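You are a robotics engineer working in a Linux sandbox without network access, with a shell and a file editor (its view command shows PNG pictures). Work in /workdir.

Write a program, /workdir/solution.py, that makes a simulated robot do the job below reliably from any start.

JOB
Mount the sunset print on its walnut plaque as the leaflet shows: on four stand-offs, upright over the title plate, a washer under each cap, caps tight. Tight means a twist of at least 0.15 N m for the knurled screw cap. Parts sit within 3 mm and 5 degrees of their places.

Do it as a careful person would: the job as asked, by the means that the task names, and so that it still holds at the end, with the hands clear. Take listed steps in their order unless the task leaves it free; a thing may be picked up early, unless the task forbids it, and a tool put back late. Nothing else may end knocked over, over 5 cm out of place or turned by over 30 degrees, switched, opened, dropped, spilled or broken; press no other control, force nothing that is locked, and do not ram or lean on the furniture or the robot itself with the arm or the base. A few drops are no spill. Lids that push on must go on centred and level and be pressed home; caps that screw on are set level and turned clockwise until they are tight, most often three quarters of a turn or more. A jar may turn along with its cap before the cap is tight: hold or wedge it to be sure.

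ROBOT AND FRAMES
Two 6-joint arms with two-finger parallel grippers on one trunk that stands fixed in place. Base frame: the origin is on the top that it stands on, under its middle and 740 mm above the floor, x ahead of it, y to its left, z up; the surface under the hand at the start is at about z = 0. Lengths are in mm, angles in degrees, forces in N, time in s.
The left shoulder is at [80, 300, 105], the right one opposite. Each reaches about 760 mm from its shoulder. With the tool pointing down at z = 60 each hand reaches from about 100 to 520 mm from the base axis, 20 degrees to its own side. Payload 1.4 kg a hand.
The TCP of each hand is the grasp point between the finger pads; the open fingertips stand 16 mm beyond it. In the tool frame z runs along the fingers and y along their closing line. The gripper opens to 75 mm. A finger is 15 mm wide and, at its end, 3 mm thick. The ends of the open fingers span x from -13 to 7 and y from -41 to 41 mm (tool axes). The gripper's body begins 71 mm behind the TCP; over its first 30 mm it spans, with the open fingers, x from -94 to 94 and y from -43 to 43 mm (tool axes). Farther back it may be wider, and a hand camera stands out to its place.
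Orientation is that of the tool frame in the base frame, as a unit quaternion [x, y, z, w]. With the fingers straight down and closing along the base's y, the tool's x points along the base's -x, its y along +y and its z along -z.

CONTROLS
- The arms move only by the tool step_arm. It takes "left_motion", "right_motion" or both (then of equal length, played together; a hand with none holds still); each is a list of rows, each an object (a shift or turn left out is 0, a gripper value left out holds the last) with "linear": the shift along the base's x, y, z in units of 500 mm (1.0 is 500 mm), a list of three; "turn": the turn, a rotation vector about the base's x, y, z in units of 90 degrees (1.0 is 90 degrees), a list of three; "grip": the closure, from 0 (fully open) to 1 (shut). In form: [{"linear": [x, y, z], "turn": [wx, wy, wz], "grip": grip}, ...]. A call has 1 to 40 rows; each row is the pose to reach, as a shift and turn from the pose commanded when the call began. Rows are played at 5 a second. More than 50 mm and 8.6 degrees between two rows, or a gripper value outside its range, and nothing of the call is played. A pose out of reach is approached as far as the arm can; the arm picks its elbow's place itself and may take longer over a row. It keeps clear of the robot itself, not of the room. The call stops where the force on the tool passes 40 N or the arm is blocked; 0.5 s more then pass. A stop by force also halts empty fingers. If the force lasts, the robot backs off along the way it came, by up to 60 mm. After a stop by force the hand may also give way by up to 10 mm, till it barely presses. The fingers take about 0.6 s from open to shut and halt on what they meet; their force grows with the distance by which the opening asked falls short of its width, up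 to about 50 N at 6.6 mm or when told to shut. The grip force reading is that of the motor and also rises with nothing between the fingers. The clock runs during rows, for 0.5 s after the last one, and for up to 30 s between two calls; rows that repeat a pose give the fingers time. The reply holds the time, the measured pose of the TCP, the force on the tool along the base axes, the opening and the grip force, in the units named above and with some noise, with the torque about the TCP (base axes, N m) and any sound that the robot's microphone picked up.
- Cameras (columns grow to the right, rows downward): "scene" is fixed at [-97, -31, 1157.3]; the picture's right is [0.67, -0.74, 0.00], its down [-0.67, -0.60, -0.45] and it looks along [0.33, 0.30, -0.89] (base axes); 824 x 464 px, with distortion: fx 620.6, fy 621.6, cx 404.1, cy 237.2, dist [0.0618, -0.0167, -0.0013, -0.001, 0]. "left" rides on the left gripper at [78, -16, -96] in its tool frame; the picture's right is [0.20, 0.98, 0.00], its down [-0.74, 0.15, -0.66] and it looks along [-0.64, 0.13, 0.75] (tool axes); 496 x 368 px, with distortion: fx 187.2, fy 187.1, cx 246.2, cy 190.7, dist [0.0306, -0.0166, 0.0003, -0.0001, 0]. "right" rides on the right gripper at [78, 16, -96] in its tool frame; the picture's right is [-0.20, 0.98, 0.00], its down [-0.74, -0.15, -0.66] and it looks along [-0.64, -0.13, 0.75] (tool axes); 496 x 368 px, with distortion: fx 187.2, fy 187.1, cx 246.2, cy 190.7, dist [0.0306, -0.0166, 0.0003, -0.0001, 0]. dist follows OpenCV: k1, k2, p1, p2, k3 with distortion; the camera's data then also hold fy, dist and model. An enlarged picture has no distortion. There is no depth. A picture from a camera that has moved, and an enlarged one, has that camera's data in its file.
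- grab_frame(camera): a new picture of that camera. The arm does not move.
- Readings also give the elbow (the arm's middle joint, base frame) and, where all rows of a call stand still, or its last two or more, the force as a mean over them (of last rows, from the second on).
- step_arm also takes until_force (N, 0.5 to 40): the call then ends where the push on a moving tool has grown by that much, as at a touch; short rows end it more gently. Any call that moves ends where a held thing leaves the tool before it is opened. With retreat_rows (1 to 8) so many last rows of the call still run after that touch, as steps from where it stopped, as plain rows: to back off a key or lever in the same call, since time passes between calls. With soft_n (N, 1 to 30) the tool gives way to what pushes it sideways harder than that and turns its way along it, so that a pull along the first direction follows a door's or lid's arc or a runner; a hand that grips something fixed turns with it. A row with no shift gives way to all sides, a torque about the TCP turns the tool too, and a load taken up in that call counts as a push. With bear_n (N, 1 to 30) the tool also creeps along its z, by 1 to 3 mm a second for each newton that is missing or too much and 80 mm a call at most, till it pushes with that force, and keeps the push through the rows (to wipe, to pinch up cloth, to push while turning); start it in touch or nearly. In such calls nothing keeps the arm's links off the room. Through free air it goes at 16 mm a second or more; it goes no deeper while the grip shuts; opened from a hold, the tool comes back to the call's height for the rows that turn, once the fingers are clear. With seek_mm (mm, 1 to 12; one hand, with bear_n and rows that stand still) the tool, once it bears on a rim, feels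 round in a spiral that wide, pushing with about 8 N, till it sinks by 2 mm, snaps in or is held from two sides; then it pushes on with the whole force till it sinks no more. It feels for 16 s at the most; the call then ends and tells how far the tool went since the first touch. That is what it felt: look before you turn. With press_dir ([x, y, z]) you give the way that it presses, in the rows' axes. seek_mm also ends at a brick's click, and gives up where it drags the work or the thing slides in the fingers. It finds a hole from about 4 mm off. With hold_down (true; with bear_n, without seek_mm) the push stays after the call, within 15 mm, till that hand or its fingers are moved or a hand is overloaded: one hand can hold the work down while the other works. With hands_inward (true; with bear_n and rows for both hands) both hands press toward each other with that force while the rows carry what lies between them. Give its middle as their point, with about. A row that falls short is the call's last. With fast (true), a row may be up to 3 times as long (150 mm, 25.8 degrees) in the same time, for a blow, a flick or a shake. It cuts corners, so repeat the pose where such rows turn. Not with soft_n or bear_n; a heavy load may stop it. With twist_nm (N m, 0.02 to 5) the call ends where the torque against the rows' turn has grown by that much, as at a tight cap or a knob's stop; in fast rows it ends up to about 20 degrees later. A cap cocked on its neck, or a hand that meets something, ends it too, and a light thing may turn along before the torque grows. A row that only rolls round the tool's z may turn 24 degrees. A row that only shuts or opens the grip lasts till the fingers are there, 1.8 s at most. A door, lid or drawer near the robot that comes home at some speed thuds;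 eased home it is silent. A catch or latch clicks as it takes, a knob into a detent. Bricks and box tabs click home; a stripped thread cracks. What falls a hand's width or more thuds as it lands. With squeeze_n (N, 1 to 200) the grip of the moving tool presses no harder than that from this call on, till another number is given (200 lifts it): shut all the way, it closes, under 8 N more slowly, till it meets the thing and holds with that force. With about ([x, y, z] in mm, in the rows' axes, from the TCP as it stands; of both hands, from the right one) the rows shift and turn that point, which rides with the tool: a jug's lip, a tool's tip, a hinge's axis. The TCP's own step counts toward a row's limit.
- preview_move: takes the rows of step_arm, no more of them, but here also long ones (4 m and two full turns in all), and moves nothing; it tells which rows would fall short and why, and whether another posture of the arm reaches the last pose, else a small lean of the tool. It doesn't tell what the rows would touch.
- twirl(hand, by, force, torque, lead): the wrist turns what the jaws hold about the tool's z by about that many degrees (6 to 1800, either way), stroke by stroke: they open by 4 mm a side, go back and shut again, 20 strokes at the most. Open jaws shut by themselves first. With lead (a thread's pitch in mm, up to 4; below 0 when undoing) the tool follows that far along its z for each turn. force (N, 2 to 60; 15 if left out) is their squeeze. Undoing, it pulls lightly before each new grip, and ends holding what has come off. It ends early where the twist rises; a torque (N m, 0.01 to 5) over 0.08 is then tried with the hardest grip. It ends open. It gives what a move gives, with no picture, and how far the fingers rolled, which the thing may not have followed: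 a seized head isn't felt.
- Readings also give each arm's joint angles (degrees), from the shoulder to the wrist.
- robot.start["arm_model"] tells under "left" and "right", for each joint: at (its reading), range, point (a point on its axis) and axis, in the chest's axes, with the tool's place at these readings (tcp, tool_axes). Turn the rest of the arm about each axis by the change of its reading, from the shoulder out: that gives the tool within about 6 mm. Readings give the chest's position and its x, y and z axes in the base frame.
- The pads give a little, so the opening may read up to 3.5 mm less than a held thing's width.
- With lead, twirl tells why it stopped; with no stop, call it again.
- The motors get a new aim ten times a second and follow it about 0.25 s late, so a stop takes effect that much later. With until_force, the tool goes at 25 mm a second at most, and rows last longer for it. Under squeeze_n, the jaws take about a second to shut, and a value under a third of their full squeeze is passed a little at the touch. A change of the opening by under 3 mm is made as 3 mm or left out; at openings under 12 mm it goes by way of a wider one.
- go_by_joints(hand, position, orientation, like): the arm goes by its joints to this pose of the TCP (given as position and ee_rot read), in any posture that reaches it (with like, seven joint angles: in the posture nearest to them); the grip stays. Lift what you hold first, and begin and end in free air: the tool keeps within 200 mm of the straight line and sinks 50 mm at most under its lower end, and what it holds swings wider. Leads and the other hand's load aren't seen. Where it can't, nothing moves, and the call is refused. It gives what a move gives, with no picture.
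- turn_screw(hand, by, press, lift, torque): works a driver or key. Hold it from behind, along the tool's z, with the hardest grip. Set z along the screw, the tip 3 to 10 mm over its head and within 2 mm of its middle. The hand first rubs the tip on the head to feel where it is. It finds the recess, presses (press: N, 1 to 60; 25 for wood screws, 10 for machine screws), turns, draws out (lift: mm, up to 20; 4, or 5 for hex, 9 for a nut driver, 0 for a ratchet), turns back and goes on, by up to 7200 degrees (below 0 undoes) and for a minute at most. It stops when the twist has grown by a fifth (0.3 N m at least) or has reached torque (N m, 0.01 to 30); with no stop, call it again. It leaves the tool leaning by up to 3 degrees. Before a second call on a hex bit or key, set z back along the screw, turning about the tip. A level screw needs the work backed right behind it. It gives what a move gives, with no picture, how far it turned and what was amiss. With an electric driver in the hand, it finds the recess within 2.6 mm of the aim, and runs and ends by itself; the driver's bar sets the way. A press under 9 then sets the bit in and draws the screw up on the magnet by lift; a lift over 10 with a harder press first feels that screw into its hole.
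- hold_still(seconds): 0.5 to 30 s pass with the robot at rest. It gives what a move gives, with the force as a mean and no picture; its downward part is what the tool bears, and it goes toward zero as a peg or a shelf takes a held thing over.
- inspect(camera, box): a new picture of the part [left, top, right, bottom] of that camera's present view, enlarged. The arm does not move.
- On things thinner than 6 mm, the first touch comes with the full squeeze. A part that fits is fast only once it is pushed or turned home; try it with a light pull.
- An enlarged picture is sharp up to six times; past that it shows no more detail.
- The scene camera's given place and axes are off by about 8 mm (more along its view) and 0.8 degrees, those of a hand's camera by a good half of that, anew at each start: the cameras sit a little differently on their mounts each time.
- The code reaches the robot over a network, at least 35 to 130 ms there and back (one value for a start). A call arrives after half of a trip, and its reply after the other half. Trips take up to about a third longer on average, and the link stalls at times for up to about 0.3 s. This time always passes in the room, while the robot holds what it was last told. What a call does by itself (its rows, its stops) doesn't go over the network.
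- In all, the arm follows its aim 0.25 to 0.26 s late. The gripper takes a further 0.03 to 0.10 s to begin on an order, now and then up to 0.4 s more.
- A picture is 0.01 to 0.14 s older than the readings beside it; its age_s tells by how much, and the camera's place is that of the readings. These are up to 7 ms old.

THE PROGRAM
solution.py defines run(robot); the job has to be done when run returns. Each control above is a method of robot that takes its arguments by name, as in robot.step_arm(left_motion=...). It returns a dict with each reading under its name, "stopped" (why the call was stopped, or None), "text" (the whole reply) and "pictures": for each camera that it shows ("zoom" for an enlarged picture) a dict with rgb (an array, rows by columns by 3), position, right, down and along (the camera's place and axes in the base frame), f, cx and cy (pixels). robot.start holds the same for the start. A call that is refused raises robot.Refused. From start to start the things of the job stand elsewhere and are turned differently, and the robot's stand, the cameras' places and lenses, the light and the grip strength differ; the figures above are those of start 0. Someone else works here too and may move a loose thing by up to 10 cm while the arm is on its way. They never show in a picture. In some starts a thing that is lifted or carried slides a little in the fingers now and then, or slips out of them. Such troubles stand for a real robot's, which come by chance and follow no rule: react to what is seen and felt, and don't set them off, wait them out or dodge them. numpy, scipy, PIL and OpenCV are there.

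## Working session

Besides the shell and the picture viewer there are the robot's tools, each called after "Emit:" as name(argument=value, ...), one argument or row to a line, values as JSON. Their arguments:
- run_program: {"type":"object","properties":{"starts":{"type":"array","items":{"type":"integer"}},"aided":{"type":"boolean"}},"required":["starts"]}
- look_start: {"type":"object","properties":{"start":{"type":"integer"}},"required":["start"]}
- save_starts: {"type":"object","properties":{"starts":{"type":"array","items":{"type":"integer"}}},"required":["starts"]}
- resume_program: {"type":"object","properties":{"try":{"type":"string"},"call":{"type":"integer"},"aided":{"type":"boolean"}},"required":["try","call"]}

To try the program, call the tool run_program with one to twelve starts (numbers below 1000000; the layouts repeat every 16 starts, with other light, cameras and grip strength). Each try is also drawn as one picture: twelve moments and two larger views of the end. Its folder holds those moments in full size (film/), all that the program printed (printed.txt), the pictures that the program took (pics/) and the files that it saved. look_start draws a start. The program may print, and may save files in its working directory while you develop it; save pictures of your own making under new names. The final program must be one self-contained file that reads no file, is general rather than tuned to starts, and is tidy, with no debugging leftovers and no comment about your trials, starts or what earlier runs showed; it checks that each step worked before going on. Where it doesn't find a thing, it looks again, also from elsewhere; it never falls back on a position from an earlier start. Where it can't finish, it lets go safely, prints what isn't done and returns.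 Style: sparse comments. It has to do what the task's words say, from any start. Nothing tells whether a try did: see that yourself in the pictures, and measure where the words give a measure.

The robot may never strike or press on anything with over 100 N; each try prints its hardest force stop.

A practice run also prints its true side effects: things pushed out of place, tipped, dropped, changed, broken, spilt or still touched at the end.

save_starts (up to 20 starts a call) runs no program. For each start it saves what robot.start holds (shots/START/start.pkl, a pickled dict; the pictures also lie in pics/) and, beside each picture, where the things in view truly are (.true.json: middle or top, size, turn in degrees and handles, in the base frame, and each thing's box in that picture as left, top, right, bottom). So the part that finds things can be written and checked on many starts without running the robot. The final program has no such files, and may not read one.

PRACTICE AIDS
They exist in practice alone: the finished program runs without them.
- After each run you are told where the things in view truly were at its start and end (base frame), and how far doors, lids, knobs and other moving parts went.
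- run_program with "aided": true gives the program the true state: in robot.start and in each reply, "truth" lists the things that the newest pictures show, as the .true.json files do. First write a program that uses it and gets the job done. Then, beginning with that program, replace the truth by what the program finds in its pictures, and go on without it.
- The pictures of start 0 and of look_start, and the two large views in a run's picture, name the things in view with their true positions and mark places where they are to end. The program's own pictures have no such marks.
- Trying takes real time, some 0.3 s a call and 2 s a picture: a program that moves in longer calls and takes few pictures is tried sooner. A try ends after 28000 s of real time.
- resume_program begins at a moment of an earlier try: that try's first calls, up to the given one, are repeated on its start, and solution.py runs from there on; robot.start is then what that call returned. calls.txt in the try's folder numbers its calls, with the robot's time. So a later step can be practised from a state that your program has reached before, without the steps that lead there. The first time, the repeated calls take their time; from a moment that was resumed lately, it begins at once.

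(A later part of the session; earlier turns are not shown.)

View /workdir/runs/022_start3/film.png

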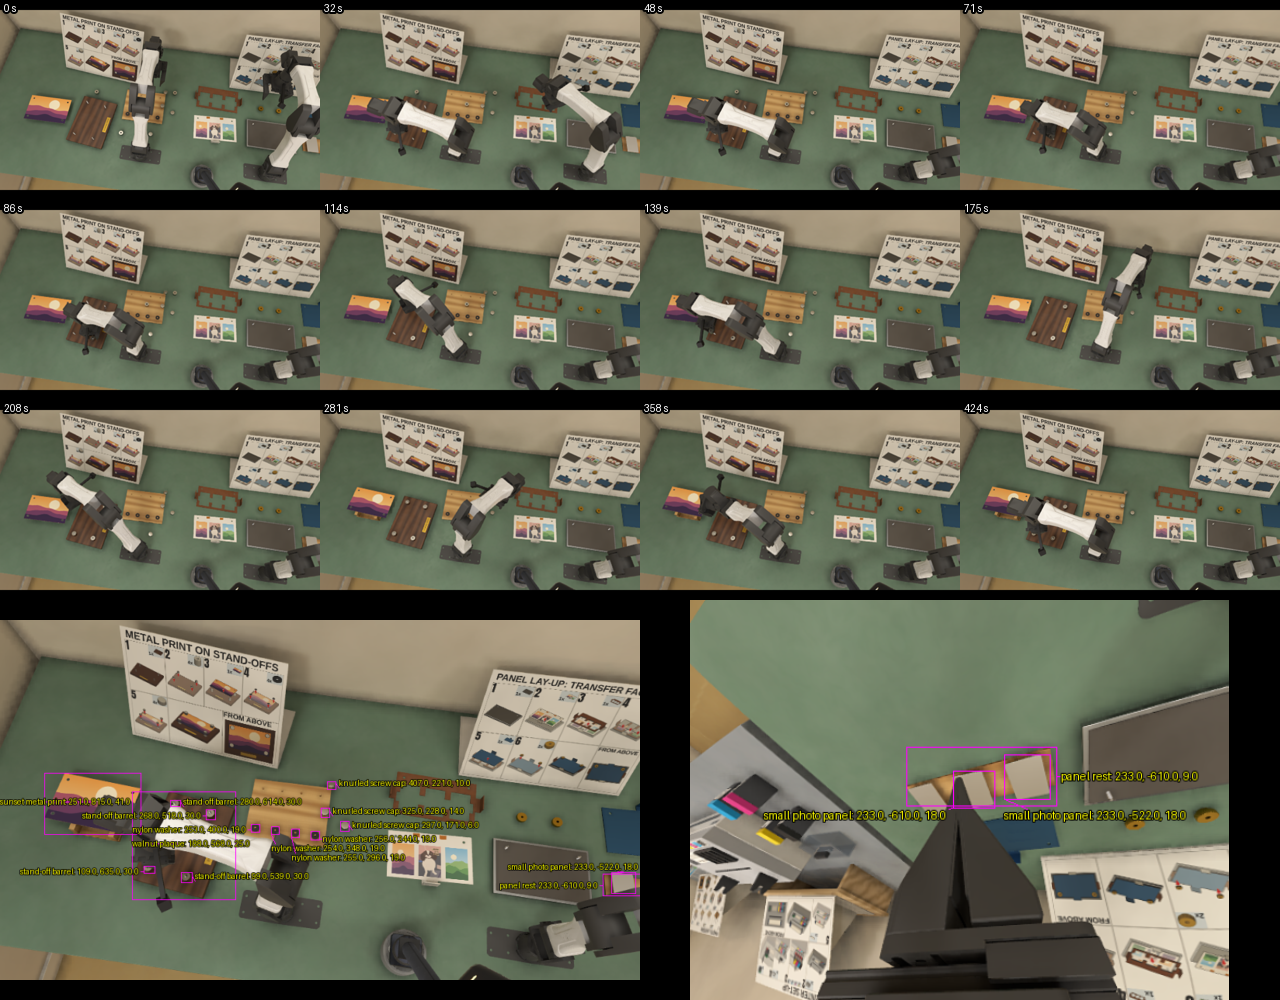

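```bash
cd /workdir && wc -l src/*.py exp/*.py && cat src/kin.py src/cam.py src/edge.py
```

```text
   270 src/arm.py
    58 src/belief.py
    89 src/cam.py
    97 src/caps.py
   134 src/edge.py
   149 src/find.py
   290 src/hands.py
    74 src/job.py
   124 src/kin.py
   134 src/parts.py
   150 src/room.py
   261 src/scene.py
   387 src/sheet.py
   169 src/things.py
    79 exp/base.py
    14 exp/e1.py
    15 exp/e10.py
    38 exp/e11.py
    56 exp/e2.py
    17 exp/e20.py
    25 exp/e3.py
    15 exp/e4.py
    17 exp/e5.py
    19 exp/e6.py
    66 exp/e7.py
    68 exp/e8.py
    30 exp/e9.py
     2 exp/full.py
     3 exp/fullx.py
     2 exp/upto.py
  2852 total
import contextlib
import copy
import functools
import itertools
import math
import numpy as np
import cv2
from scipy import ndimage
from scipy.spatial import ConvexHull
from scipy.spatial.transform import Rotation as Rot

UP = np.array([0., 0., 1.])


def vec(*a):
    return np.array(a, float)


def unit(v):
    return v / np.linalg.norm(v, axis=-1, keepdims=True)


def wrap(a):
    return (a + 180.) % 360. - 180.


def rotv(v):
    return Rot.from_rotvec(np.radians(v)).as_matrix()


def logr(R):
    return np.degrees(Rot.from_matrix(R).as_rotvec())


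def rx(a):
    c, s = math.cos(math.radians(a)), math.sin(math.radians(a))
    return np.array([[1, 0, 0], [0, c, -s], [0, s, c]])


def ry(a):
    c, s = math.cos(math.radians(a)), math.sin(math.radians(a))
    return np.array([[c, 0, s], [0, 1, 0], [-s, 0, c]])


def rz(a):
    c, s = math.cos(math.radians(a)), math.sin(math.radians(a))
    return np.array([[c, -s, 0], [s, c, 0], [0, 0, 1]])


def pose(R=np.eye(3), p=(0, 0, 0)):
    T = np.eye(4)
    T[:3, :3], T[:3, 3] = R, p
    return T


def inv(T):
    return pose(T[:3, :3].T, -T[:3, :3].T @ T[:3, 3])


def app(T, P):
    return np.asarray(P, float) @ T[:3, :3].T + T[:3, 3]


def shifted(T, d):
    return pose(T[:3, :3], T[:3, 3] + d)


def heading(v):
    return math.degrees(math.atan2(v[1], v[0]))


def down(yaw, lean=0.):
    """Fingers down, the camera looking toward yaw; lean swings the fingertips that way."""
    return rz(yaw) @ ry(180. - lean)


class Chain:
    """Kinematics of one arm. Angles: base, shoulder, elbow, wrist pitch, wrist yaw, roll."""
    SHOULDER, UPPER, FORE, DROP, WRIST = 20., 264., 245., 60., 74.
    HAND = vec(-44., 0., -166.3)

    def __init__(self, side, model, chest_z):
        self.sign = 1. if side == 'right' else -1.
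        self.base = vec(*model['point'][0][:2], chest_z)
        lim = np.array([self.angles(r) for r in np.array(model['range']).T])
        self.lo, self.hi = lim.min(0), lim.max(0)

    def angles(self, j):
        return vec(self.sign * j[0], j[1], j[3], j[4], self.sign * (90. - j[5]), self.sign * j[6])

    def frames(self, q):
        R = rz(q[0])
        out = [pose(R, self.base)]
        for step, turn in (((self.SHOULDER, 0, 0), ry(q[1])), ((0, 0, self.UPPER), ry(q[2] - 90.)),
                           ((self.FORE, 0, self.DROP), ry(q[3])), ((self.WRIST, 0, 0), rz(q[4])),
                           ((0, 0, 0), rx(q[5]))):
            out.append(out[-1] @ pose(turn, step))
        return out + [out[-1] @ pose(ry(90.)) @ pose(p=-self.HAND)]

    def fk(self, q):
        return self.frames(q)[-1]

    def ik(self, T):
        w = app(T, self.HAND) - self.base
        a1 = heading(w)
        M = rz(-a1) @ T[:3, :3] @ ry(-90.)
        a5 = math.degrees(math.asin(np.clip(M[1, 0], -1, 1)))
        pitch = math.degrees(math.atan2(-M[2, 0], M[0, 0]))
        a6 = math.degrees(math.atan2(-M[1, 2], M[1, 1]))
        r = math.hypot(w[0], w[1]) - self.SHOULDER - self.WRIST * math.cos(math.radians(pitch))
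        h = w[2] + self.WRIST * math.sin(math.radians(pitch))
        d, fore = math.hypot(r, h), math.hypot(self.FORE, self.DROP)
        if not abs(self.UPPER - fore) + 1 < d < self.UPPER + fore - .01:
            return None
        a2 = math.degrees(math.atan2(r, h) - math.acos((self.UPPER ** 2 + d * d - fore ** 2) / (2 * self.UPPER * d)))
        bend = 180. - math.degrees(math.acos((self.UPPER ** 2 + fore ** 2 - d * d) / (2 * self.UPPER * fore)))
        a3 = bend + math.degrees(math.atan2(self.DROP, self.FORE))
        return vec(a1, a2, a3, wrap(pitch - a2 - a3 + 90.), a5, a6)

    def room(self, q):
        """Degrees left to the nearest joint limit or to the stretched elbow."""
        if q is None:
            return -99.
        return min((q - self.lo).min(), (self.hi - q).min(), (q[2] - 22.) / 2)


TABLE = vec(112., 126., 98.)


def soft(x, lo, hi):
    return np.clip((x - lo) / (hi - lo), 0., 1.)


def sample(img, px):
    flat = px.astype(np.float32).reshape(-1, px.shape[-2], 2)
    out = np.concatenate([cv2.remap(img, flat[i:i + 30000], None, cv2.INTER_LINEAR, borderMode=cv2.BORDER_REPLICATE)
                          for i in range(0, len(flat), 30000)])
    return out.reshape(px.shape[:-1] + img.shape[2:])


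class View:
    """A picture with its camera. T takes camera coordinates to the base frame."""

    def __init__(self, pic, gain=np.ones(3)):
        self.rgb = pic['rgb']
        self.h, self.w = self.rgb.shape[:2]
        c = self.rgb[::4, ::4].reshape(-1, 3) + 1.
        green = c[(c[:, 1] > 1.03 * c[:, 0]) & (c[:, 1] > 1.12 * c[:, 2]) & (c[:, 1] > 70)]
        self.gain = TABLE / np.median(green, 0) if len(green) > .12 * len(c) else gain
        self.img = (self.rgb * self.gain).astype(np.float32)
        self.open = np.ones((self.h, self.w), np.float32)
        u, _, v = np.linalg.svd(np.c_[pic['right'], pic['down'], pic['along']])
        self.T = pose(u @ v, pic['position'])
        self.f = vec(pic['f'], pic.get('fy', pic['f']))
        self.c = vec(pic['cx'], pic['cy'])
        self.dist = np.asarray(pic.get('dist', np.zeros(5)), float)

    def bend(self, n):
        k1, k2, p1, p2, k3 = self.dist
        x, y = n[..., 0], n[..., 1]
        r2 = np.minimum(x * x + y * y, 3.2)
        k = 1 + r2 * (k1 + r2 * (k2 + r2 * k3))
        return np.stack([x * k + 2 * p1 * x * y + p2 * (r2 + 2 * x * x),
                         y * k + p1 * (r2 + 2 * y * y) + 2 * p2 * x * y], -1)

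    def pix(self, C):
        """Pixels of points given in camera coordinates."""
        n = C[..., :2] / np.maximum(C[..., 2:], 1.)
        px = (self.bend(n) if self.dist.any() else n) * self.f + self.c
        return np.where(C[..., 2:] > 1., np.clip(px, -9000, 9000), -9000.)

    def ray(self, px):
        d = (np.asarray(px, float) - self.c) / self.f
        n = d.copy()
        for _ in range(6 if self.dist.any() else 0):
            n += d - self.bend(n)
        return np.concatenate([n, np.ones_like(n[..., :1])], -1)

    def project(self, P):
        return self.pix(app(inv(self.T), P))

    def on_plane(self, px, z):
        d = self.ray(px) @ self.T[:3, :3].T
        return self.T[:3, 3] + d * ((z - self.T[2, 3]) / d[..., 2:])

    def clear(self, px, margin=2):
        """Whether these pixels lie in the picture and are not covered."""
        inside = ((px >= margin) & (px <= vec(self.w, self.h) - 1 - margin)).all(-1)
        at = np.where(inside[..., None], px + .5, 0).astype(int)
        return inside & (self.open[at[..., 1], at[..., 0]] > 0)

    def covered(self, hulls, margin=1.5):
        """A copy that leaves out what lies behind these convex sets of points."""
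        view = copy.copy(self)
        view.open = self.open.copy()
        for C in (app(inv(self.T), hull) for hull in hulls):
            C = C[C[:, 2] > 8]
            if len(C) > 2:
                outline = cv2.convexHull(np.round(self.pix(C)).astype(np.int32))
                cv2.fillConvexPoly(view.open, outline, 0.)
                cv2.polylines(view.open, [outline], True, 0., max(1, int(2 * margin * self.f[0] / max(120., C[:, 2].mean()))))
        return view

    def bare(self):
        view = copy.copy(self)
        view.open = np.ones_like(self.open)
        return view

    def box(self, C, span):
        """The part of the picture that is span mm wide round this point (camera coordinates)."""
        half = np.clip(span / 2 * self.f[0] / C[2], self.w / 12, self.w / 2) * vec(1., self.h / self.w)
        middle = np.clip(self.pix(C), half, vec(self.w, self.h) - half)
        return [int(round(v)) for v in (*(middle - half), *(middle + half))]


class Edges:
    """Points on a thing's edges. The outside lies toward D x (line of sight); r rounds the edge."""

    def __init__(self, P, D, test, r=0., sigma=.3):
        self.P, self.test, self.r, self.sigma = np.asarray(P, float), test, r, sigma
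        self.D = np.broadcast_to(D, self.P.shape)

    def only(self, keep):
        return Edges(self.P[keep], self.D[keep], self.test, self.r, self.sigma)

    def seen_from(self, eye):
        N = unit(np.cross(self.D, eye - self.P))
        return self.P + self.r * N, N


def line(a, b, test, step=4., trim=0., **k):
    a, b = vec(*a), vec(*b)
    d = np.linalg.norm(b - a)
    s = np.linspace(trim, d - trim, max(2, int(d / step)))
    return Edges(a + s[:, None] * (b - a) / d, (b - a) / d, test, **k)


def circle(n):
    a = np.arange(n) * 2 * np.pi / n
    return np.c_[np.cos(a), np.sin(a), 0 * a]


def ring(c, radius, test, n=32, **k):
    return Edges(vec(*c) + radius * circle(n), np.cross(UP, circle(n)), test, **k)


def corners(half_x, half_y, z, y=0.):
    return vec((-half_x, y - half_y, z), (half_x, y - half_y, z), (half_x, y + half_y, z), (-half_x, y + half_y, z))


def sides(c):
    return zip(c, np.roll(c, -1, 0))


def merged(edges):
    groups = {}
    for e in edges:
        groups.setdefault((e.test, e.r, e.sigma), []).append(e)
    return [Edges(np.concatenate([e.P for e in g]), np.concatenate([e.D for e in g]), *key)
            for key, g in groups.items()]


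def probe(view, T, e, reach):
    """Looks across each edge point for the real edge. Gives model points, found pixels, normals, quality."""
    M = inv(view.T) @ T
    P, N = e.seen_from(inv(M)[:3, 3])
    px = view.pix(app(M, P))
    ok = view.clear(px, 4)
    if not ok.any():
        return None
    P, N, px = P[ok], N[ok], px[ok]
    t = unit(view.pix(app(M, P + .1 * e.D[ok])) - px + 1e-9)
    n = np.c_[t[:, 1], -t[:, 0]]
    n *= np.sign(((view.pix(app(M, P + .1 * N)) - px) * n).sum(1))[:, None]
    g, k = 4, int(2 * reach) + 1
    s = np.arange(-k - g - 1, k + g + 2) * .5
    at = px[:, None] + s[None, :, None] * n[:, None]
    prof = sum(sample(view.img, at + j * t[:, None]) for j in (-1, 0, 1)) / 3
    a, b = prof[:, :-2 * g], prof[:, 2 * g:]
    way = unit(b - a + 1e-3)
    steep = ((prof[:, g + 1:-g + 1] - prof[:, g - 1:-g - 1]) * way).sum(-1)
    good = e.test(a, b) * view.clear(at[:, g:-g])
    score = good * np.sqrt(np.maximum(steep, 0) + 1) * (1 - .3 * (s[g:-g] / s[-g]) ** 2)
    best, rows = score[:, 1:-1].argmax(1) + 1, np.arange(len(P))
    near = (best + g)[:, None] + np.arange(-g, g + 1)
    level = (prof[rows[:, None], near] * way[rows, best][:, None]).sum(-1)
    rise = np.maximum(np.diff(level, axis=1), 0) ** 2 + 1e-6
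    off = (rise * (s[near][:, 1:] - .25)).sum(1) / rise.sum(1)
    return P, px + off[:, None] * n, n, good[rows, best] * soft(steep[rows, best], 1., 5.)


def gap(A, B):
    """Shift (mm) and turn (degrees) that take pose B to pose A."""
    return np.r_[A[:3, 3] - B[:3, 3], logr(A[:3, :3] @ B[:3, :3].T)]


def moved(T, d):
    return pose(rotv(d[3:]) @ T[:3, :3], T[:3, 3] + d[:3])


def doubt(mm, deg):
    return np.diag(np.r_[np.broadcast_to(mm, 3), np.broadcast_to(deg, 3)] ** 2.)


class Fit:
    """T and cov count the prior in; info and pull are what the picture alone tells about gap(pose, T)."""

    def __init__(self, T, cov, info=np.zeros((6, 6)), pull=np.zeros(6), tally=None):
        self.T, self.cov, self.info, self.pull, self.tally = T, cov, info, pull, tally or {}

    def hits(self, *tests):
        return sum(n for t, (n, _) in self.tally.items() if not tests or t in tests)

    def share(self, *tests):
        return self.hits(*tests) / max(1, sum(n for t, (_, n) in self.tally.items() if not tests or t in tests))

    def spread(self, p):
        """Standard deviation (mm) of where a point of the model lies."""
        J = np.c_[np.eye(3), np.cross(np.eye(3), self.T[:3, :3] @ p).T * np.pi / 180]
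        return math.sqrt(np.trace(J @ self.cov @ J.T))


def track(views, model, T0, cov, reaches=(12, 6, 3, 2), start=None):
    """Fits a thing's pose to its edges. cov tells how well T0 is known (base axes)."""
    T, prior = T0 if start is None else start, np.linalg.inv(cov)
    for reach in reaches:
        found = [(v, e, *hit) for v in views for e in merged(model(app(inv(T), v.T[:3, 3]), v))
                 if len(e.P) and (hit := probe(v, T, e, reach))]
        if not found:
            return Fit(T0, cov)
        for scale in np.geomspace(max(reach / 2, 1.), max(reach / 6, .5), 5):
            H, g, tally = np.zeros((6, 6)), np.zeros(6), {}
            for v, e, P, px, n, good in found:
                lever = P @ T[:3, :3].T
                C = app(inv(v.T), lever + T[:3, 3])
                at = v.pix(C)
                res = ((px - at) * n).sum(1)
                J = np.stack([((v.pix(C + .01 * d) - at) * n).sum(1) * 100 for d in v.T[:3, :3]], 1)
                J = np.c_[J, np.cross(lever, J) * np.pi / 180]
                w = good / (1 + (res / (scale * e.sigma / .3)) ** 2) ** 2 / (2 * e.sigma) ** 2
                H += J.T @ (J * w[:, None])
                g += J.T @ (res * w)
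                hit = (good > .3) & (np.abs(res) < 4 * e.sigma)
                tally[e.test] = np.add(tally.get(e.test, 0), (hit.sum(), len(hit)))
            d = np.linalg.solve(H + prior, g + prior @ gap(T0, T))
            T = moved(T, d)
    return Fit(T, np.linalg.inv(H + prior), H, g - H @ d, tally)
```

```bash
cd /workdir && cat src/things.py src/belief.py src/arm.py
```

```text
def warmth(c):
    return (c[..., 0] - c[..., 1]) / (c[..., 0] + c[..., 1] + 8.)


def light(c):
    return np.log(c.mean(-1) + 10.)


def tint(c):
    """Redness, blueness and brightness of a colour, each against the table's."""
    r, g, b = np.moveaxis(np.log((c + 4.) / (TABLE + 4.).astype(np.float32)), -1, 0)
    return r - g, b - g, g


def is_table(c):
    red, blue, lit = tint(c)
    return soft(red, .12, .06) * soft(red, -.25, -.15) * soft(blue, .2, .12) * soft(blue, -.22, -.12) * soft(lit, .55, .4)


def is_walnut(c):
    red, blue, lit = tint(c)
    return soft(red, .24, .3) * soft(red, .62, .54) * soft(blue, -.19, -.11) * soft(blue, .25, .16) * soft(lit, .25, .05)


def is_pine(c):
    red, blue, lit = tint(c)
    return soft(red, .2, .3) * soft(red, .62, .54) * soft(blue, -.06, -.14) * soft(lit, -.35, -.15)


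def is_hills(c):
    red, blue, _ = tint(c)
    return soft(red, .25, .35) * soft(blue, .17, .28)


def is_sky(c):
    red, blue, lit = tint(c)
    return np.maximum(soft(red, .15, .25) * soft(blue, -.06, -.16) * soft(lit, -.1, .1), .7 * soft(lit, .45, .6))


def is_steel(c):
    red, blue, lit = tint(c)
    return soft(red, .05, .11) * soft(red, .4, .32) * soft(blue, -.13, -.06) * soft(blue, .45, .35) * soft(lit, -.55, -.3)


def is_black(c):
    red, blue, lit = tint(c)
    return soft(lit, -.2, -.45) * soft(red, .42, .34) * soft(blue, -.1, 0.) * soft(red, .06, .12)


def differ(a, b):
    return soft(np.linalg.norm(np.log((a + 10.) / (b + 10.)), axis=-1), .06, .25)


def walnut_edge(a, b):
    return soft(warmth(a) - warmth(b), .05, .15) * soft(warmth(b), .03, -.02) * soft(warmth(a), .03, .1)


def foot_edge(a, b):
    return soft(warmth(a) - warmth(b), .04, .12) * soft(warmth(b), .06, .01) * soft(warmth(a), .03, .1)


def title_edge(a, b):
    yellow = tint(b)[1] - tint(a)[1]
    return (soft(light(a) - light(b), .15, .45) * soft(warmth(b), .03, .1)
            * soft(np.maximum(yellow / 2, (light(a) - light(b)) / 4 - .05), .05, .2))


def stud_edge(a, b):
    return soft(warmth(b) - warmth(a), .02, .1) * soft(warmth(b), .05, .1) * soft(light(a) - light(b), -.3, .2)


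def proud_edge(a, b):
    return differ(a, b) * soft(np.linalg.norm(np.subtract(tint(a)[:2], np.reshape((.2, .12), (2, 1, 1))), axis=0), .35, .2)


def pine_edge(a, b):
    return soft(warmth(a) - warmth(b), .04, .12) * soft(warmth(b), .05, 0.) * soft(light(a) - light(b), -.2, .1)


def print_edge(a, b):
    inner = np.maximum(is_hills(a), is_sky(a))
    return inner * differ(a, b) * soft(inner - np.maximum(is_hills(b), is_sky(b)), .1, .5)


def bore_edge(a, b):
    return differ(a, b) * np.maximum(is_hills(b), is_sky(b))


def finger_edge(a, b):
    return soft(light(b) - light(a), .1, .35) * soft(a.max(-1), 105, 80) * soft(np.abs(tint(a)[0] - .2), .2, .12)


PLAQUE, BOARD, PRINT = vec(121.92, 91.44, 20.), vec(105., 85., 8.), vec(101.6, 63.5, 41.)
STUDS = corners(86.36, 48.26, 50.3, 8.7)
HOLES = corners(86.36, 48.26, 0.)
REST, SEAT, NUDGE = vec(60., 40., 40.), vec(0., 8.7, 40.), vec(.3, .3, .1)


def slab(eye, size, top_test, r=0.):
    out = []
    for (a, b), (c, d) in zip(sides(corners(*(size - r))), sides(corners(*size[:2], 0.))):
        facing = unit(np.cross(b - a, UP)) @ unit(eye - (a + b) / 2)
        if facing < 0:
            out.append(line(a, b, top_test, 4, 3, r=r))
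        elif facing > .15:
            out.append(line(c, d, foot_edge, 8, 6, sigma=.8))
    return out


def stud_edges(eye, top, low, test):
    foot, toward = vec(*top[:2], low), circle(16) @ unit((eye - top) * [1, 1, 0])
    out = [line(foot, top, test, 1.5, 2., r=2.9), line(top, foot, test, 1.5, 2., r=2.9),
           ring(top, 2.1, test, 16).only(toward < -.7)]
    return out + [ring(foot, 2.9, test, 16).only(toward > .3)] * int(low == PLAQUE[2])


def plaque_model(eye, view, stack, mounted):
    """stack: the height up to which each stud is hidden. The print has too much play on the studs to count."""
    out = slab(eye, PLAQUE, walnut_edge, 3.) + [line(a, b, title_edge, 3, 2) for a, b in sides(corners(40., 9., 20.3, -74.7))]
    if mounted:
        out = [e.only(~within(e.P + (eye - e.P) * (SEAT[2] - e.P[:, 2:]) / (eye[2] - e.P[:, 2:]) - SEAT, PRINT, 3)) for e in out]
    for top, z in zip(STUDS, stack):
        if z < 45:
            out += stud_edges(eye, top, z, proud_edge if mounted else stud_edge)
        for kind, middle in ((WASHER, 41.5), (CAP, 49.)):
            if z == middle + kind.height / 2:
                middle = vec(*top[:2], middle)
                out += [Edges(e.P + middle, e.D, e.test, e.r, .6) for e in kind.model(eye - middle, view) if e.test is not flank_edge]
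    return out


def board_model(eye, view):
    return slab(eye, BOARD, pine_edge)


def print_model(eye, view):
    rim = [line(a, b, print_edge, 4, 3) for a, b in sides(corners(*PRINT[:2], 0.))]
    return rim + [ring(c, 4., bore_edge, 12, sigma=.5) for c in HOLES
                  if view and view.f[0] * (eye - c)[2] > .9 * (eye - c) @ (eye - c)]


def finger_model(eye, view):
    """The outline of both fingers in the tool frame."""
    out, half = [], view.width / 2
    for s in (-1, 1):
        outer = [(7 - .06 * z, s * (half + t), z) for z, t in ((11, 2.65), (-15, 6.3), (-21, 8.6), (-40, 15.8))]
        runs = [(a, b, vec(0, s, 0), 1.5) for a, b in zip(outer, outer[1:])]
        runs.append(((4.6, s * (half + .9), 16), (4.6, s * (half + 1.7), 16), UP, .25))
        if half > 30:
            far = [(x, s * (half + .45), z) for x, z in ((-14.6, 8), (-26, -8), (-35.6, -24))]
            runs += [(a, b, vec(0, -s, 0), 1.5) for a, b in zip(far, far[1:])]
            runs.append(((-4, s * (half + .45), 16.4), (1, s * (half + .45), 16.4), vec(0, -s, 0), 1.))
        for a, b, outward, step in runs:
            if np.cross(np.subtract(b, a), eye - a) @ outward < 0:
                a, b = b, a
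            out.append(line(a, b, finger_edge, step, sigma=.4))
    return out


def hand_hulls(width):
    """Convex pieces of the gripper in the tool frame."""
    out = [np.r_[corners(49., 46., -64.), corners(49., 46., -100.)] - (45., 0, 0)]
    for s in (-1, 1):
        cuts = [[(x, s * (width / 2 + y), z) for x in span for y in (0, t)]
                for z, span, t in ((16.5, (-7, 6), 2.7), (-15, (-31, 8), 6.5), (-66, (-66, 13), 27))]
        out += [vec(*cuts[0], *cuts[1]), vec(*cuts[1], *cuts[2])]
    return out


class Belief:
    """Kalman filter over the arms' errors and the places of the large things."""

    def __init__(self):
        self.x, self.P = np.zeros(0), np.zeros((0, 0))

    def add(self, mean, sigma):
        n = len(self.x)
        self.x = np.r_[self.x, np.zeros(len(mean))]
        self.P = np.pad(self.P, (0, len(mean)))
        at = np.arange(n, len(self.x))
        self.reset(at, mean, sigma)
        return at

    def reset(self, at, mean, sigma):
        self.x[at] = mean
        self.P[at, :] = self.P[:, at] = 0
        self.P[at, at] = np.square(sigma)

    def loosen(self, at, sigma):
        self.P[at, at] += np.square(sigma)

    def fade(self, at, kept, sigma):
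        """Lets errors of size sigma give way to new ones."""
        self.x[at] *= kept
        self.P[at, :] *= kept
        self.P[:, at] *= kept
        self.loosen(at, sigma * math.sqrt(1 - kept ** 2))

    def slope(self, f, at, x):
        y = f(x)
        J = np.zeros((len(y), len(x)))
        for i in at:
            J[:, i] = (f(x + .01 * (np.arange(len(x)) == i)) - y) / .01
        return y, J

    def spread(self, f, at):
        J = self.slope(f, at, self.x)[1]
        return J @ self.P @ J.T

    def learn(self, f, at, noise, gate=np.inf):
        """Takes in that f(state) is zero within noise, unless that is too unlikely."""
        x = self.x
        for _ in range(3):
            y, J = self.slope(f, at, x)
            y += J @ (self.x - x)
            S = np.linalg.inv(J @ self.P @ J.T + noise)
            K = self.P @ J.T @ S
            x, last = self.x - K @ y, x
            if np.abs(x - last).max() < .5:
                break
        surprise = y @ S @ y
        if surprise < gate:
            A = np.eye(len(x)) - K @ J
            self.x, self.P = x, A @ self.P @ A.T + K @ noise @ K.T
        return surprise


VERBOSE = False  #D
class Setback(Exception):
    """A step went wrong in a way that another try may mend."""


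class Stopped(Setback):
    """The robot ended a move early."""


def stride(A, B):
    """The size of a step between two poses in mm, a turn counted like the shift that takes as long."""
    d = gap(A, B)
    return max(np.linalg.norm(d[:3]), 5.6 * np.linalg.norm(d[3:]))


def fewest_turns(J, off):
    """Joint turns that undo an error, by the joints whose jerks disturb least."""
    J, off, best = np.r_[J, np.diag([.25] * 5 + [.08])], np.r_[off, np.zeros(6)], []
    for used in map(np.array, list(itertools.product((0, 1), repeat=6))[1:]):
        turns = -np.linalg.lstsq(J * used, off, rcond=None)[0] * used
        jerks = np.log1p((.15 * np.linalg.norm(J, axis=0)) ** 2) @ used
        best.append((jerks + 2.5 * np.sum((off + J @ turns) ** 2), np.clip(turns, -4, 4)))
    return min(best, key=lambda b: b[0])[1]


class Arm:
    """One arm. Joint angles are as read; poses are true ones, as far as the belief knows the arm's errors."""
    SOFT, FRICTION = vec(.7, .7, .7, 3., 3., 3.), vec(.45, .2, .2, .55, .55, .75)
    LOCAL = np.r_[[1.2] * 3, [.3] * 3]

    def __init__(self, robot, side, belief):
        self.robot, self.side, self.belief = robot, side, belief
        self.chain = Chain(side, robot.start['arm_model'][side], robot.start['chest position'][2])
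        self.trim, self.kick, self.gain, self.hold = np.zeros((2, 6)), np.zeros((2, 6)), np.ones(3), None
        # base shift, joint offsets, camera shift and turn, backlash, what remains near the present posture
        self.at = belief.add(np.r_[np.zeros(15), [.1] * 6, np.zeros(6)],
                             np.r_[[25.] * 3, 1., 1., 1., 4., 3., 3., [6.] * 3, [.5] * 3, [.05] * 6, self.LOCAL])
        self.aim = self.q = self.angles(robot.start)
        self.note(robot.start)
        home = self.chain.fk(self.q)
        self.mount = inv(home) @ View(robot.start['pictures'][side]).T
        belief.learn(lambda x: gap(self.tool(x=x), home)[:3], self.at, doubt(4., 0.)[:3, :3])
        self.wide = self.make_view(robot.start['pictures'][side])

    def angles(self, reply):
        """The joint angles, refined by the position, which is read more finely."""
        q = self.chain.angles(reply[self.side + '_joint angles'])
        p = self.chain.fk(q)[:3, 3]
        J = np.stack([(self.chain.fk(q + d * 1e-3)[:3, 3] - p) * 1e3 for d in np.eye(6)], 1)
        return q + np.linalg.solve(J.T @ J + 9 * np.eye(6), J.T @ (reply[self.side + '_position'] - p))

    def note(self, reply):
        q = self.angles(reply)
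        self.belief.fade(self.at[21:], .985 * self.near(q), self.LOCAL)
        self.q, self.width = q, reply[self.side + '_width']
        self.force, self.torque = vec(*reply[self.side + '_wrist_force']), vec(*reply[self.side + '_ft_torque'])
        low, high = self.lags(q)
        self.slack = np.clip(1.3 * (2 * (self.aim - q) - low - high) / (high - low), -1, 1)

    def near(self, q):
        return math.exp(-(np.abs(q - self.q).max() / 50) ** 2)

    def lags(self, q):
        """By how much the joints trail their aims on their ways down and up, from weight and friction."""
        F = np.array(self.chain.frames(q))
        axes = F[range(6), :3, (2, 1, 1, 1, 2, 0)]

        def torque(p, weight, joints=6):
            return weight / 1000 * np.cross(axes, p - F[:6, :3, 3])[:, 2] * (np.arange(6) < joints)

        own = torque(F[2, :3, 3], 8.8, 2) + torque(F[3, :3, 3], 7.4, 3) + torque(app(F[6], (-30., 0., -105.)), 9.8)
        load = torque(app(F[6], self.hold.held()[:3, 3]), self.hold.weight) if self.hold else 0.
        friction = self.FRICTION + .25 * self.SOFT * np.abs(own + load)
        return self.SOFT * (load + .06 * own) + np.outer((-1, 1), friction) + self.trim

    def tool(self, q=None, slack=0., x=None, local=1.):
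        e = (self.belief.x if x is None else x)[self.at]
        if q is None:
            q, slack = self.q, self.slack
        return moved(shifted(self.chain.fk(q + e[3:9] - e[15:21] * slack), e[:3]), local * e[21:])

    def pose(self, x=None):
        return self.tool(x=x)

    def lens(self, x=None):
        """The camera's pose in the tool frame."""
        return moved(self.mount, (self.belief.x if x is None else x)[self.at][9:15])

    def solve(self, T):
        e = self.belief.x[self.at]
        q = self.chain.ik(shifted(moved(T, -e[21:]), -e[:3]))
        return None if q is None else q - e[3:9]

    def make_view(self, pic):
        view = View(pic, self.gain)
        view.source, view.q, view.slack, view.width = self, self.q, self.slack, self.width
        self.gain = view.gain
        self.place(view)
        return view.covered(self.hulls() + self.load())

    def hulls(self):
        return [app(self.tool(), hull) for hull in hand_hulls(self.width)]

    def load(self):
        return [app(self.tool(), self.hold.points())] if self.hold else []

    def camera(self, view, x=None):
        return self.tool(view.q, view.slack, x, self.near(view.q)) @ self.lens(x)

    def shake(self, view):
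        """How far (mm, degrees) the camera may have been from there."""
        return self.LOCAL * math.sqrt(1.02 - self.near(view.q) ** 2)

    def place(self, view):
        view.T = self.camera(view)

    def find_fingers(self, views):
        """Learns from the fingers' outline where the camera sits on the hand."""
        bare = [v.bare() for v in views]
        for v in bare:
            v.T = self.mount
        along = self.mount[:3, 2]
        fit = max((track(bare, finger_model, np.eye(4), doubt(6., .3), (14, 8, 4, 2, 2), pose(p=d * along))
                   for d in (-7, 0, 7)), key=Fit.hits)
        tip = vec(3., 0., 12.)
        seen = app(inv(self.mount) @ fit.T, tip)
        if fit.share() > .55 and fit.spread(tip) < 1.5:
            self.belief.learn(lambda x: app(self.lens(x), seen) - tip, self.at, np.eye(3) * .7 ** 2)

    def call(self, name, **args):
        reply = getattr(self.robot, name)(**args)
        self.note(reply)
        return reply

    def play(self, aims, grip=None, **options):
        """Plays joint aims as rows."""
        fk, rows, last = self.chain.fk, [], self.aim
        for aim in aims:
            aim = np.clip(aim, self.chain.lo + .1, self.chain.hi - .1)
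            n = int(stride(fk(aim), fk(last)) / (138 if options.get('fast') else 46)) + 1
            rows += [last + (aim - last) * (i + 1) / n for i in range(n)]
            last = aim
        for i in range(0, len(rows), 40):
            part = rows[i:i + 40]
            steps = [gap(fk(aim), fk(self.aim)) for aim in part]
            motion = [{'linear': (d[:3] / 500).tolist(), 'turn': (d[3:] / 90).tolist()} for d in steps]
            if grip is not None:
                motion = [dict(row, grip=1 - grip / 75) for row in motion]
            self.aim = part[-1]
            reply = self.call('step_arm', **{self.side + '_motion': motion}, **options)
            if reply['stopped'] or 'out of reach' in reply['text']:
                self.aim = self.q
                raise Stopped(reply['stopped'] or 'a pose is out of reach')

    def follow(self, path, pace=34., **options):
        """Goes through these joint angles, aiming ahead by what friction holds back."""
        if any(q is None for q in path):
            raise Setback('a pose is out of reach')
        points = np.array([self.q, *path])
        tools = [self.chain.fk(q) for q in points]
        lengths = [max(stride(a, b), 4 * np.abs(p - q).max(), 1e-3)
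                   for a, b, p, q in zip(tools, tools[1:], points, points[1:])]
        marks = np.r_[0, np.cumsum(lengths)]
        left, stops = min(1.5, pace), [marks[-1]]
        while stops[0] > 1.3 * left:
            stops.insert(0, stops[0] - left)
            left = min(3 * left, pace)
        stops = np.union1d(stops, [m for m, d in zip(marks[1:], lengths) if d > 20])
        last, aims = self.q, []
        low, high = self.lags(last)
        side = (self.aim - last - low) / (high - low)
        for s in stops:
            q = vec(*(np.interp(s, marks, column) for column in points.T))
            side = np.where((np.ptp(points, axis=0) > .15) & (q != last), q > last, np.clip(side, 0, 1))
            low, high = self.lags(q)
            aims.append(q + low + side * (high - low))
            last = q
        self.play(aims + aims[-1:], **options)
        for j in np.nonzero((np.abs(points[-1] - points[-2]) > 1.5) & (np.abs(self.q - last) < .7) & (self.hold is None))[0]:
            self.trim[int(side[j]), j] += .1 * (last - self.q)[j]

    def straight(self, T, start=None):
        """Joint angles along a straight line to this pose, or None."""
        start = self.tool() if start is None else start
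        n = int(stride(T, start) / 12) + 1
        path = [self.solve(moved(start, gap(T, start) * (i + 1) / n)) for i in range(n)]
        return None if min(map(self.chain.room, path)) < -1.5 else path

    def slide(self, T, pace=12., within=None):
        """Goes straight to a pose, and corrects until it is within so many mm."""
        path = self.straight(T)
        if path is None:
            raise Setback('a pose is out of reach')
        self.follow(path, pace)
        self.kick = np.zeros((2, 6))
        for _ in range(5 * (within is not None)):
            turns = path[-1] - self.q
            if np.linalg.norm(gap(T, self.tool())[:3]) < within or np.abs(turns).max() < .2:
                break
            self.adjust(turns * (np.abs(turns) >= .2))

    def jog(self, *goals):
        """Turns some joints a little, step after step; the others are left to their friction."""
        aims, q = [self.aim], self.q
        for goal in goals:
            low, high = self.lags(goal) + self.kick
            aim = np.where(goal == q, aims[-1], goal + np.where(goal > q, high, low))
            # with the wrist nearly folded, a sudden step would upset its other joints
            rows = 1 + int(np.abs(aim - aims[-1]).max() * min(6., abs(math.tan(math.radians(q[4])))) / 2)
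            aims, q = [*aims, *np.linspace(aims[-1], aim, rows + 1)[1:], aim, aim], goal
        self.play(aims[1:])

    def adjust(self, turns, back=np.zeros(6)):
        """Turns joints, some after a step back, and learns by how much they fall short."""
        goal = self.q + turns
        self.jog(*[self.q + back] * int(back.any()), goal)
        for j in np.nonzero(turns)[0]:
            side = int(turns[j] > back[j])
            self.kick[side, j] = np.clip(self.kick[side, j] + .45 * (goal - self.q)[j], -1, 1)

    def misses(self, points, goals, turns=0.):
        """By how much (x, y) points of the tool would miss their goals if the shoulder alone took them down, and their heights."""
        at, on = (app(self.tool(self.q + turns + d, self.slack), points) for d in (0., .01 * np.eye(6)[1]))
        off, way = at - goals, on - at
        return off - way * off[:, 2:] / way[:, 2:] * (1, 1, 0)

    def line_up(self, points, goals, height, within, over=2.5):
        """Brings points of the tool over their goals. Joints move in jerks, so as few as will do are tried until it fits."""
        scale = vec(within, within, over)
        for n in range(30):
            off = self.misses(points, goals)
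            left = (off - height * UP) / scale
            if np.linalg.norm(left, axis=1).max() < 1 + n / 30:
                return
            J = np.stack([(self.misses(points, goals, .01 * d) - off) * 100 for d in np.eye(6)], -1)
            rise, J = J[:, 2].mean(0), (J / scale[:, None]).reshape(-1, 6) / math.sqrt(len(off))
            turns = fewest_turns(J, left.ravel() / math.sqrt(len(off)))
            back = np.where(np.abs(rise) > .5, np.sign(rise), -np.sign(self.slack + 1e-6))
            start = self.q  #D
            self.adjust(turns, .6 * back * (turns != 0) * (np.abs(turns) < .35))
            if VERBOSE: print('      up', n, off.round(1).tolist(), turns, self.q - start)  #D
        print('    line_up gave up', off)  #D

    def dip(self, point, z):
        """Takes a point of the tool to this height by the shoulder alone, which does not make it skid where it touches."""
        shoulder = np.eye(6)[1]
        at, on = (app(self.tool(self.q + d * shoulder, self.slack), point)[2] for d in (0., 1.))
        self.jog(self.q + shoulder * (z - at) / (on - at))

    def grip(self, width, rows=2, **options):
        self.play([self.aim] * rows, grip=width, **options)

    def picture(self, name, **args):
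        """A picture taken at rest."""
        for _ in range(3):
            pic, = getattr(self.robot, name)(camera=self.side, **args)['pictures'].values()
            if stride(View(pic).T, self.chain.fk(self.q) @ self.mount) < 1.2:
                break
            self.call('hold_still', seconds=.5)
        return self.make_view(pic)

    def look(self):
        self.wide = self.picture('grab_frame')
        return self.wide

    def zoom(self, point, span):
        """An enlarged picture, span mm wide at this point."""
        return self.picture('inspect', box=self.wide.box(app(inv(self.tool() @ self.lens()), point), span))
```

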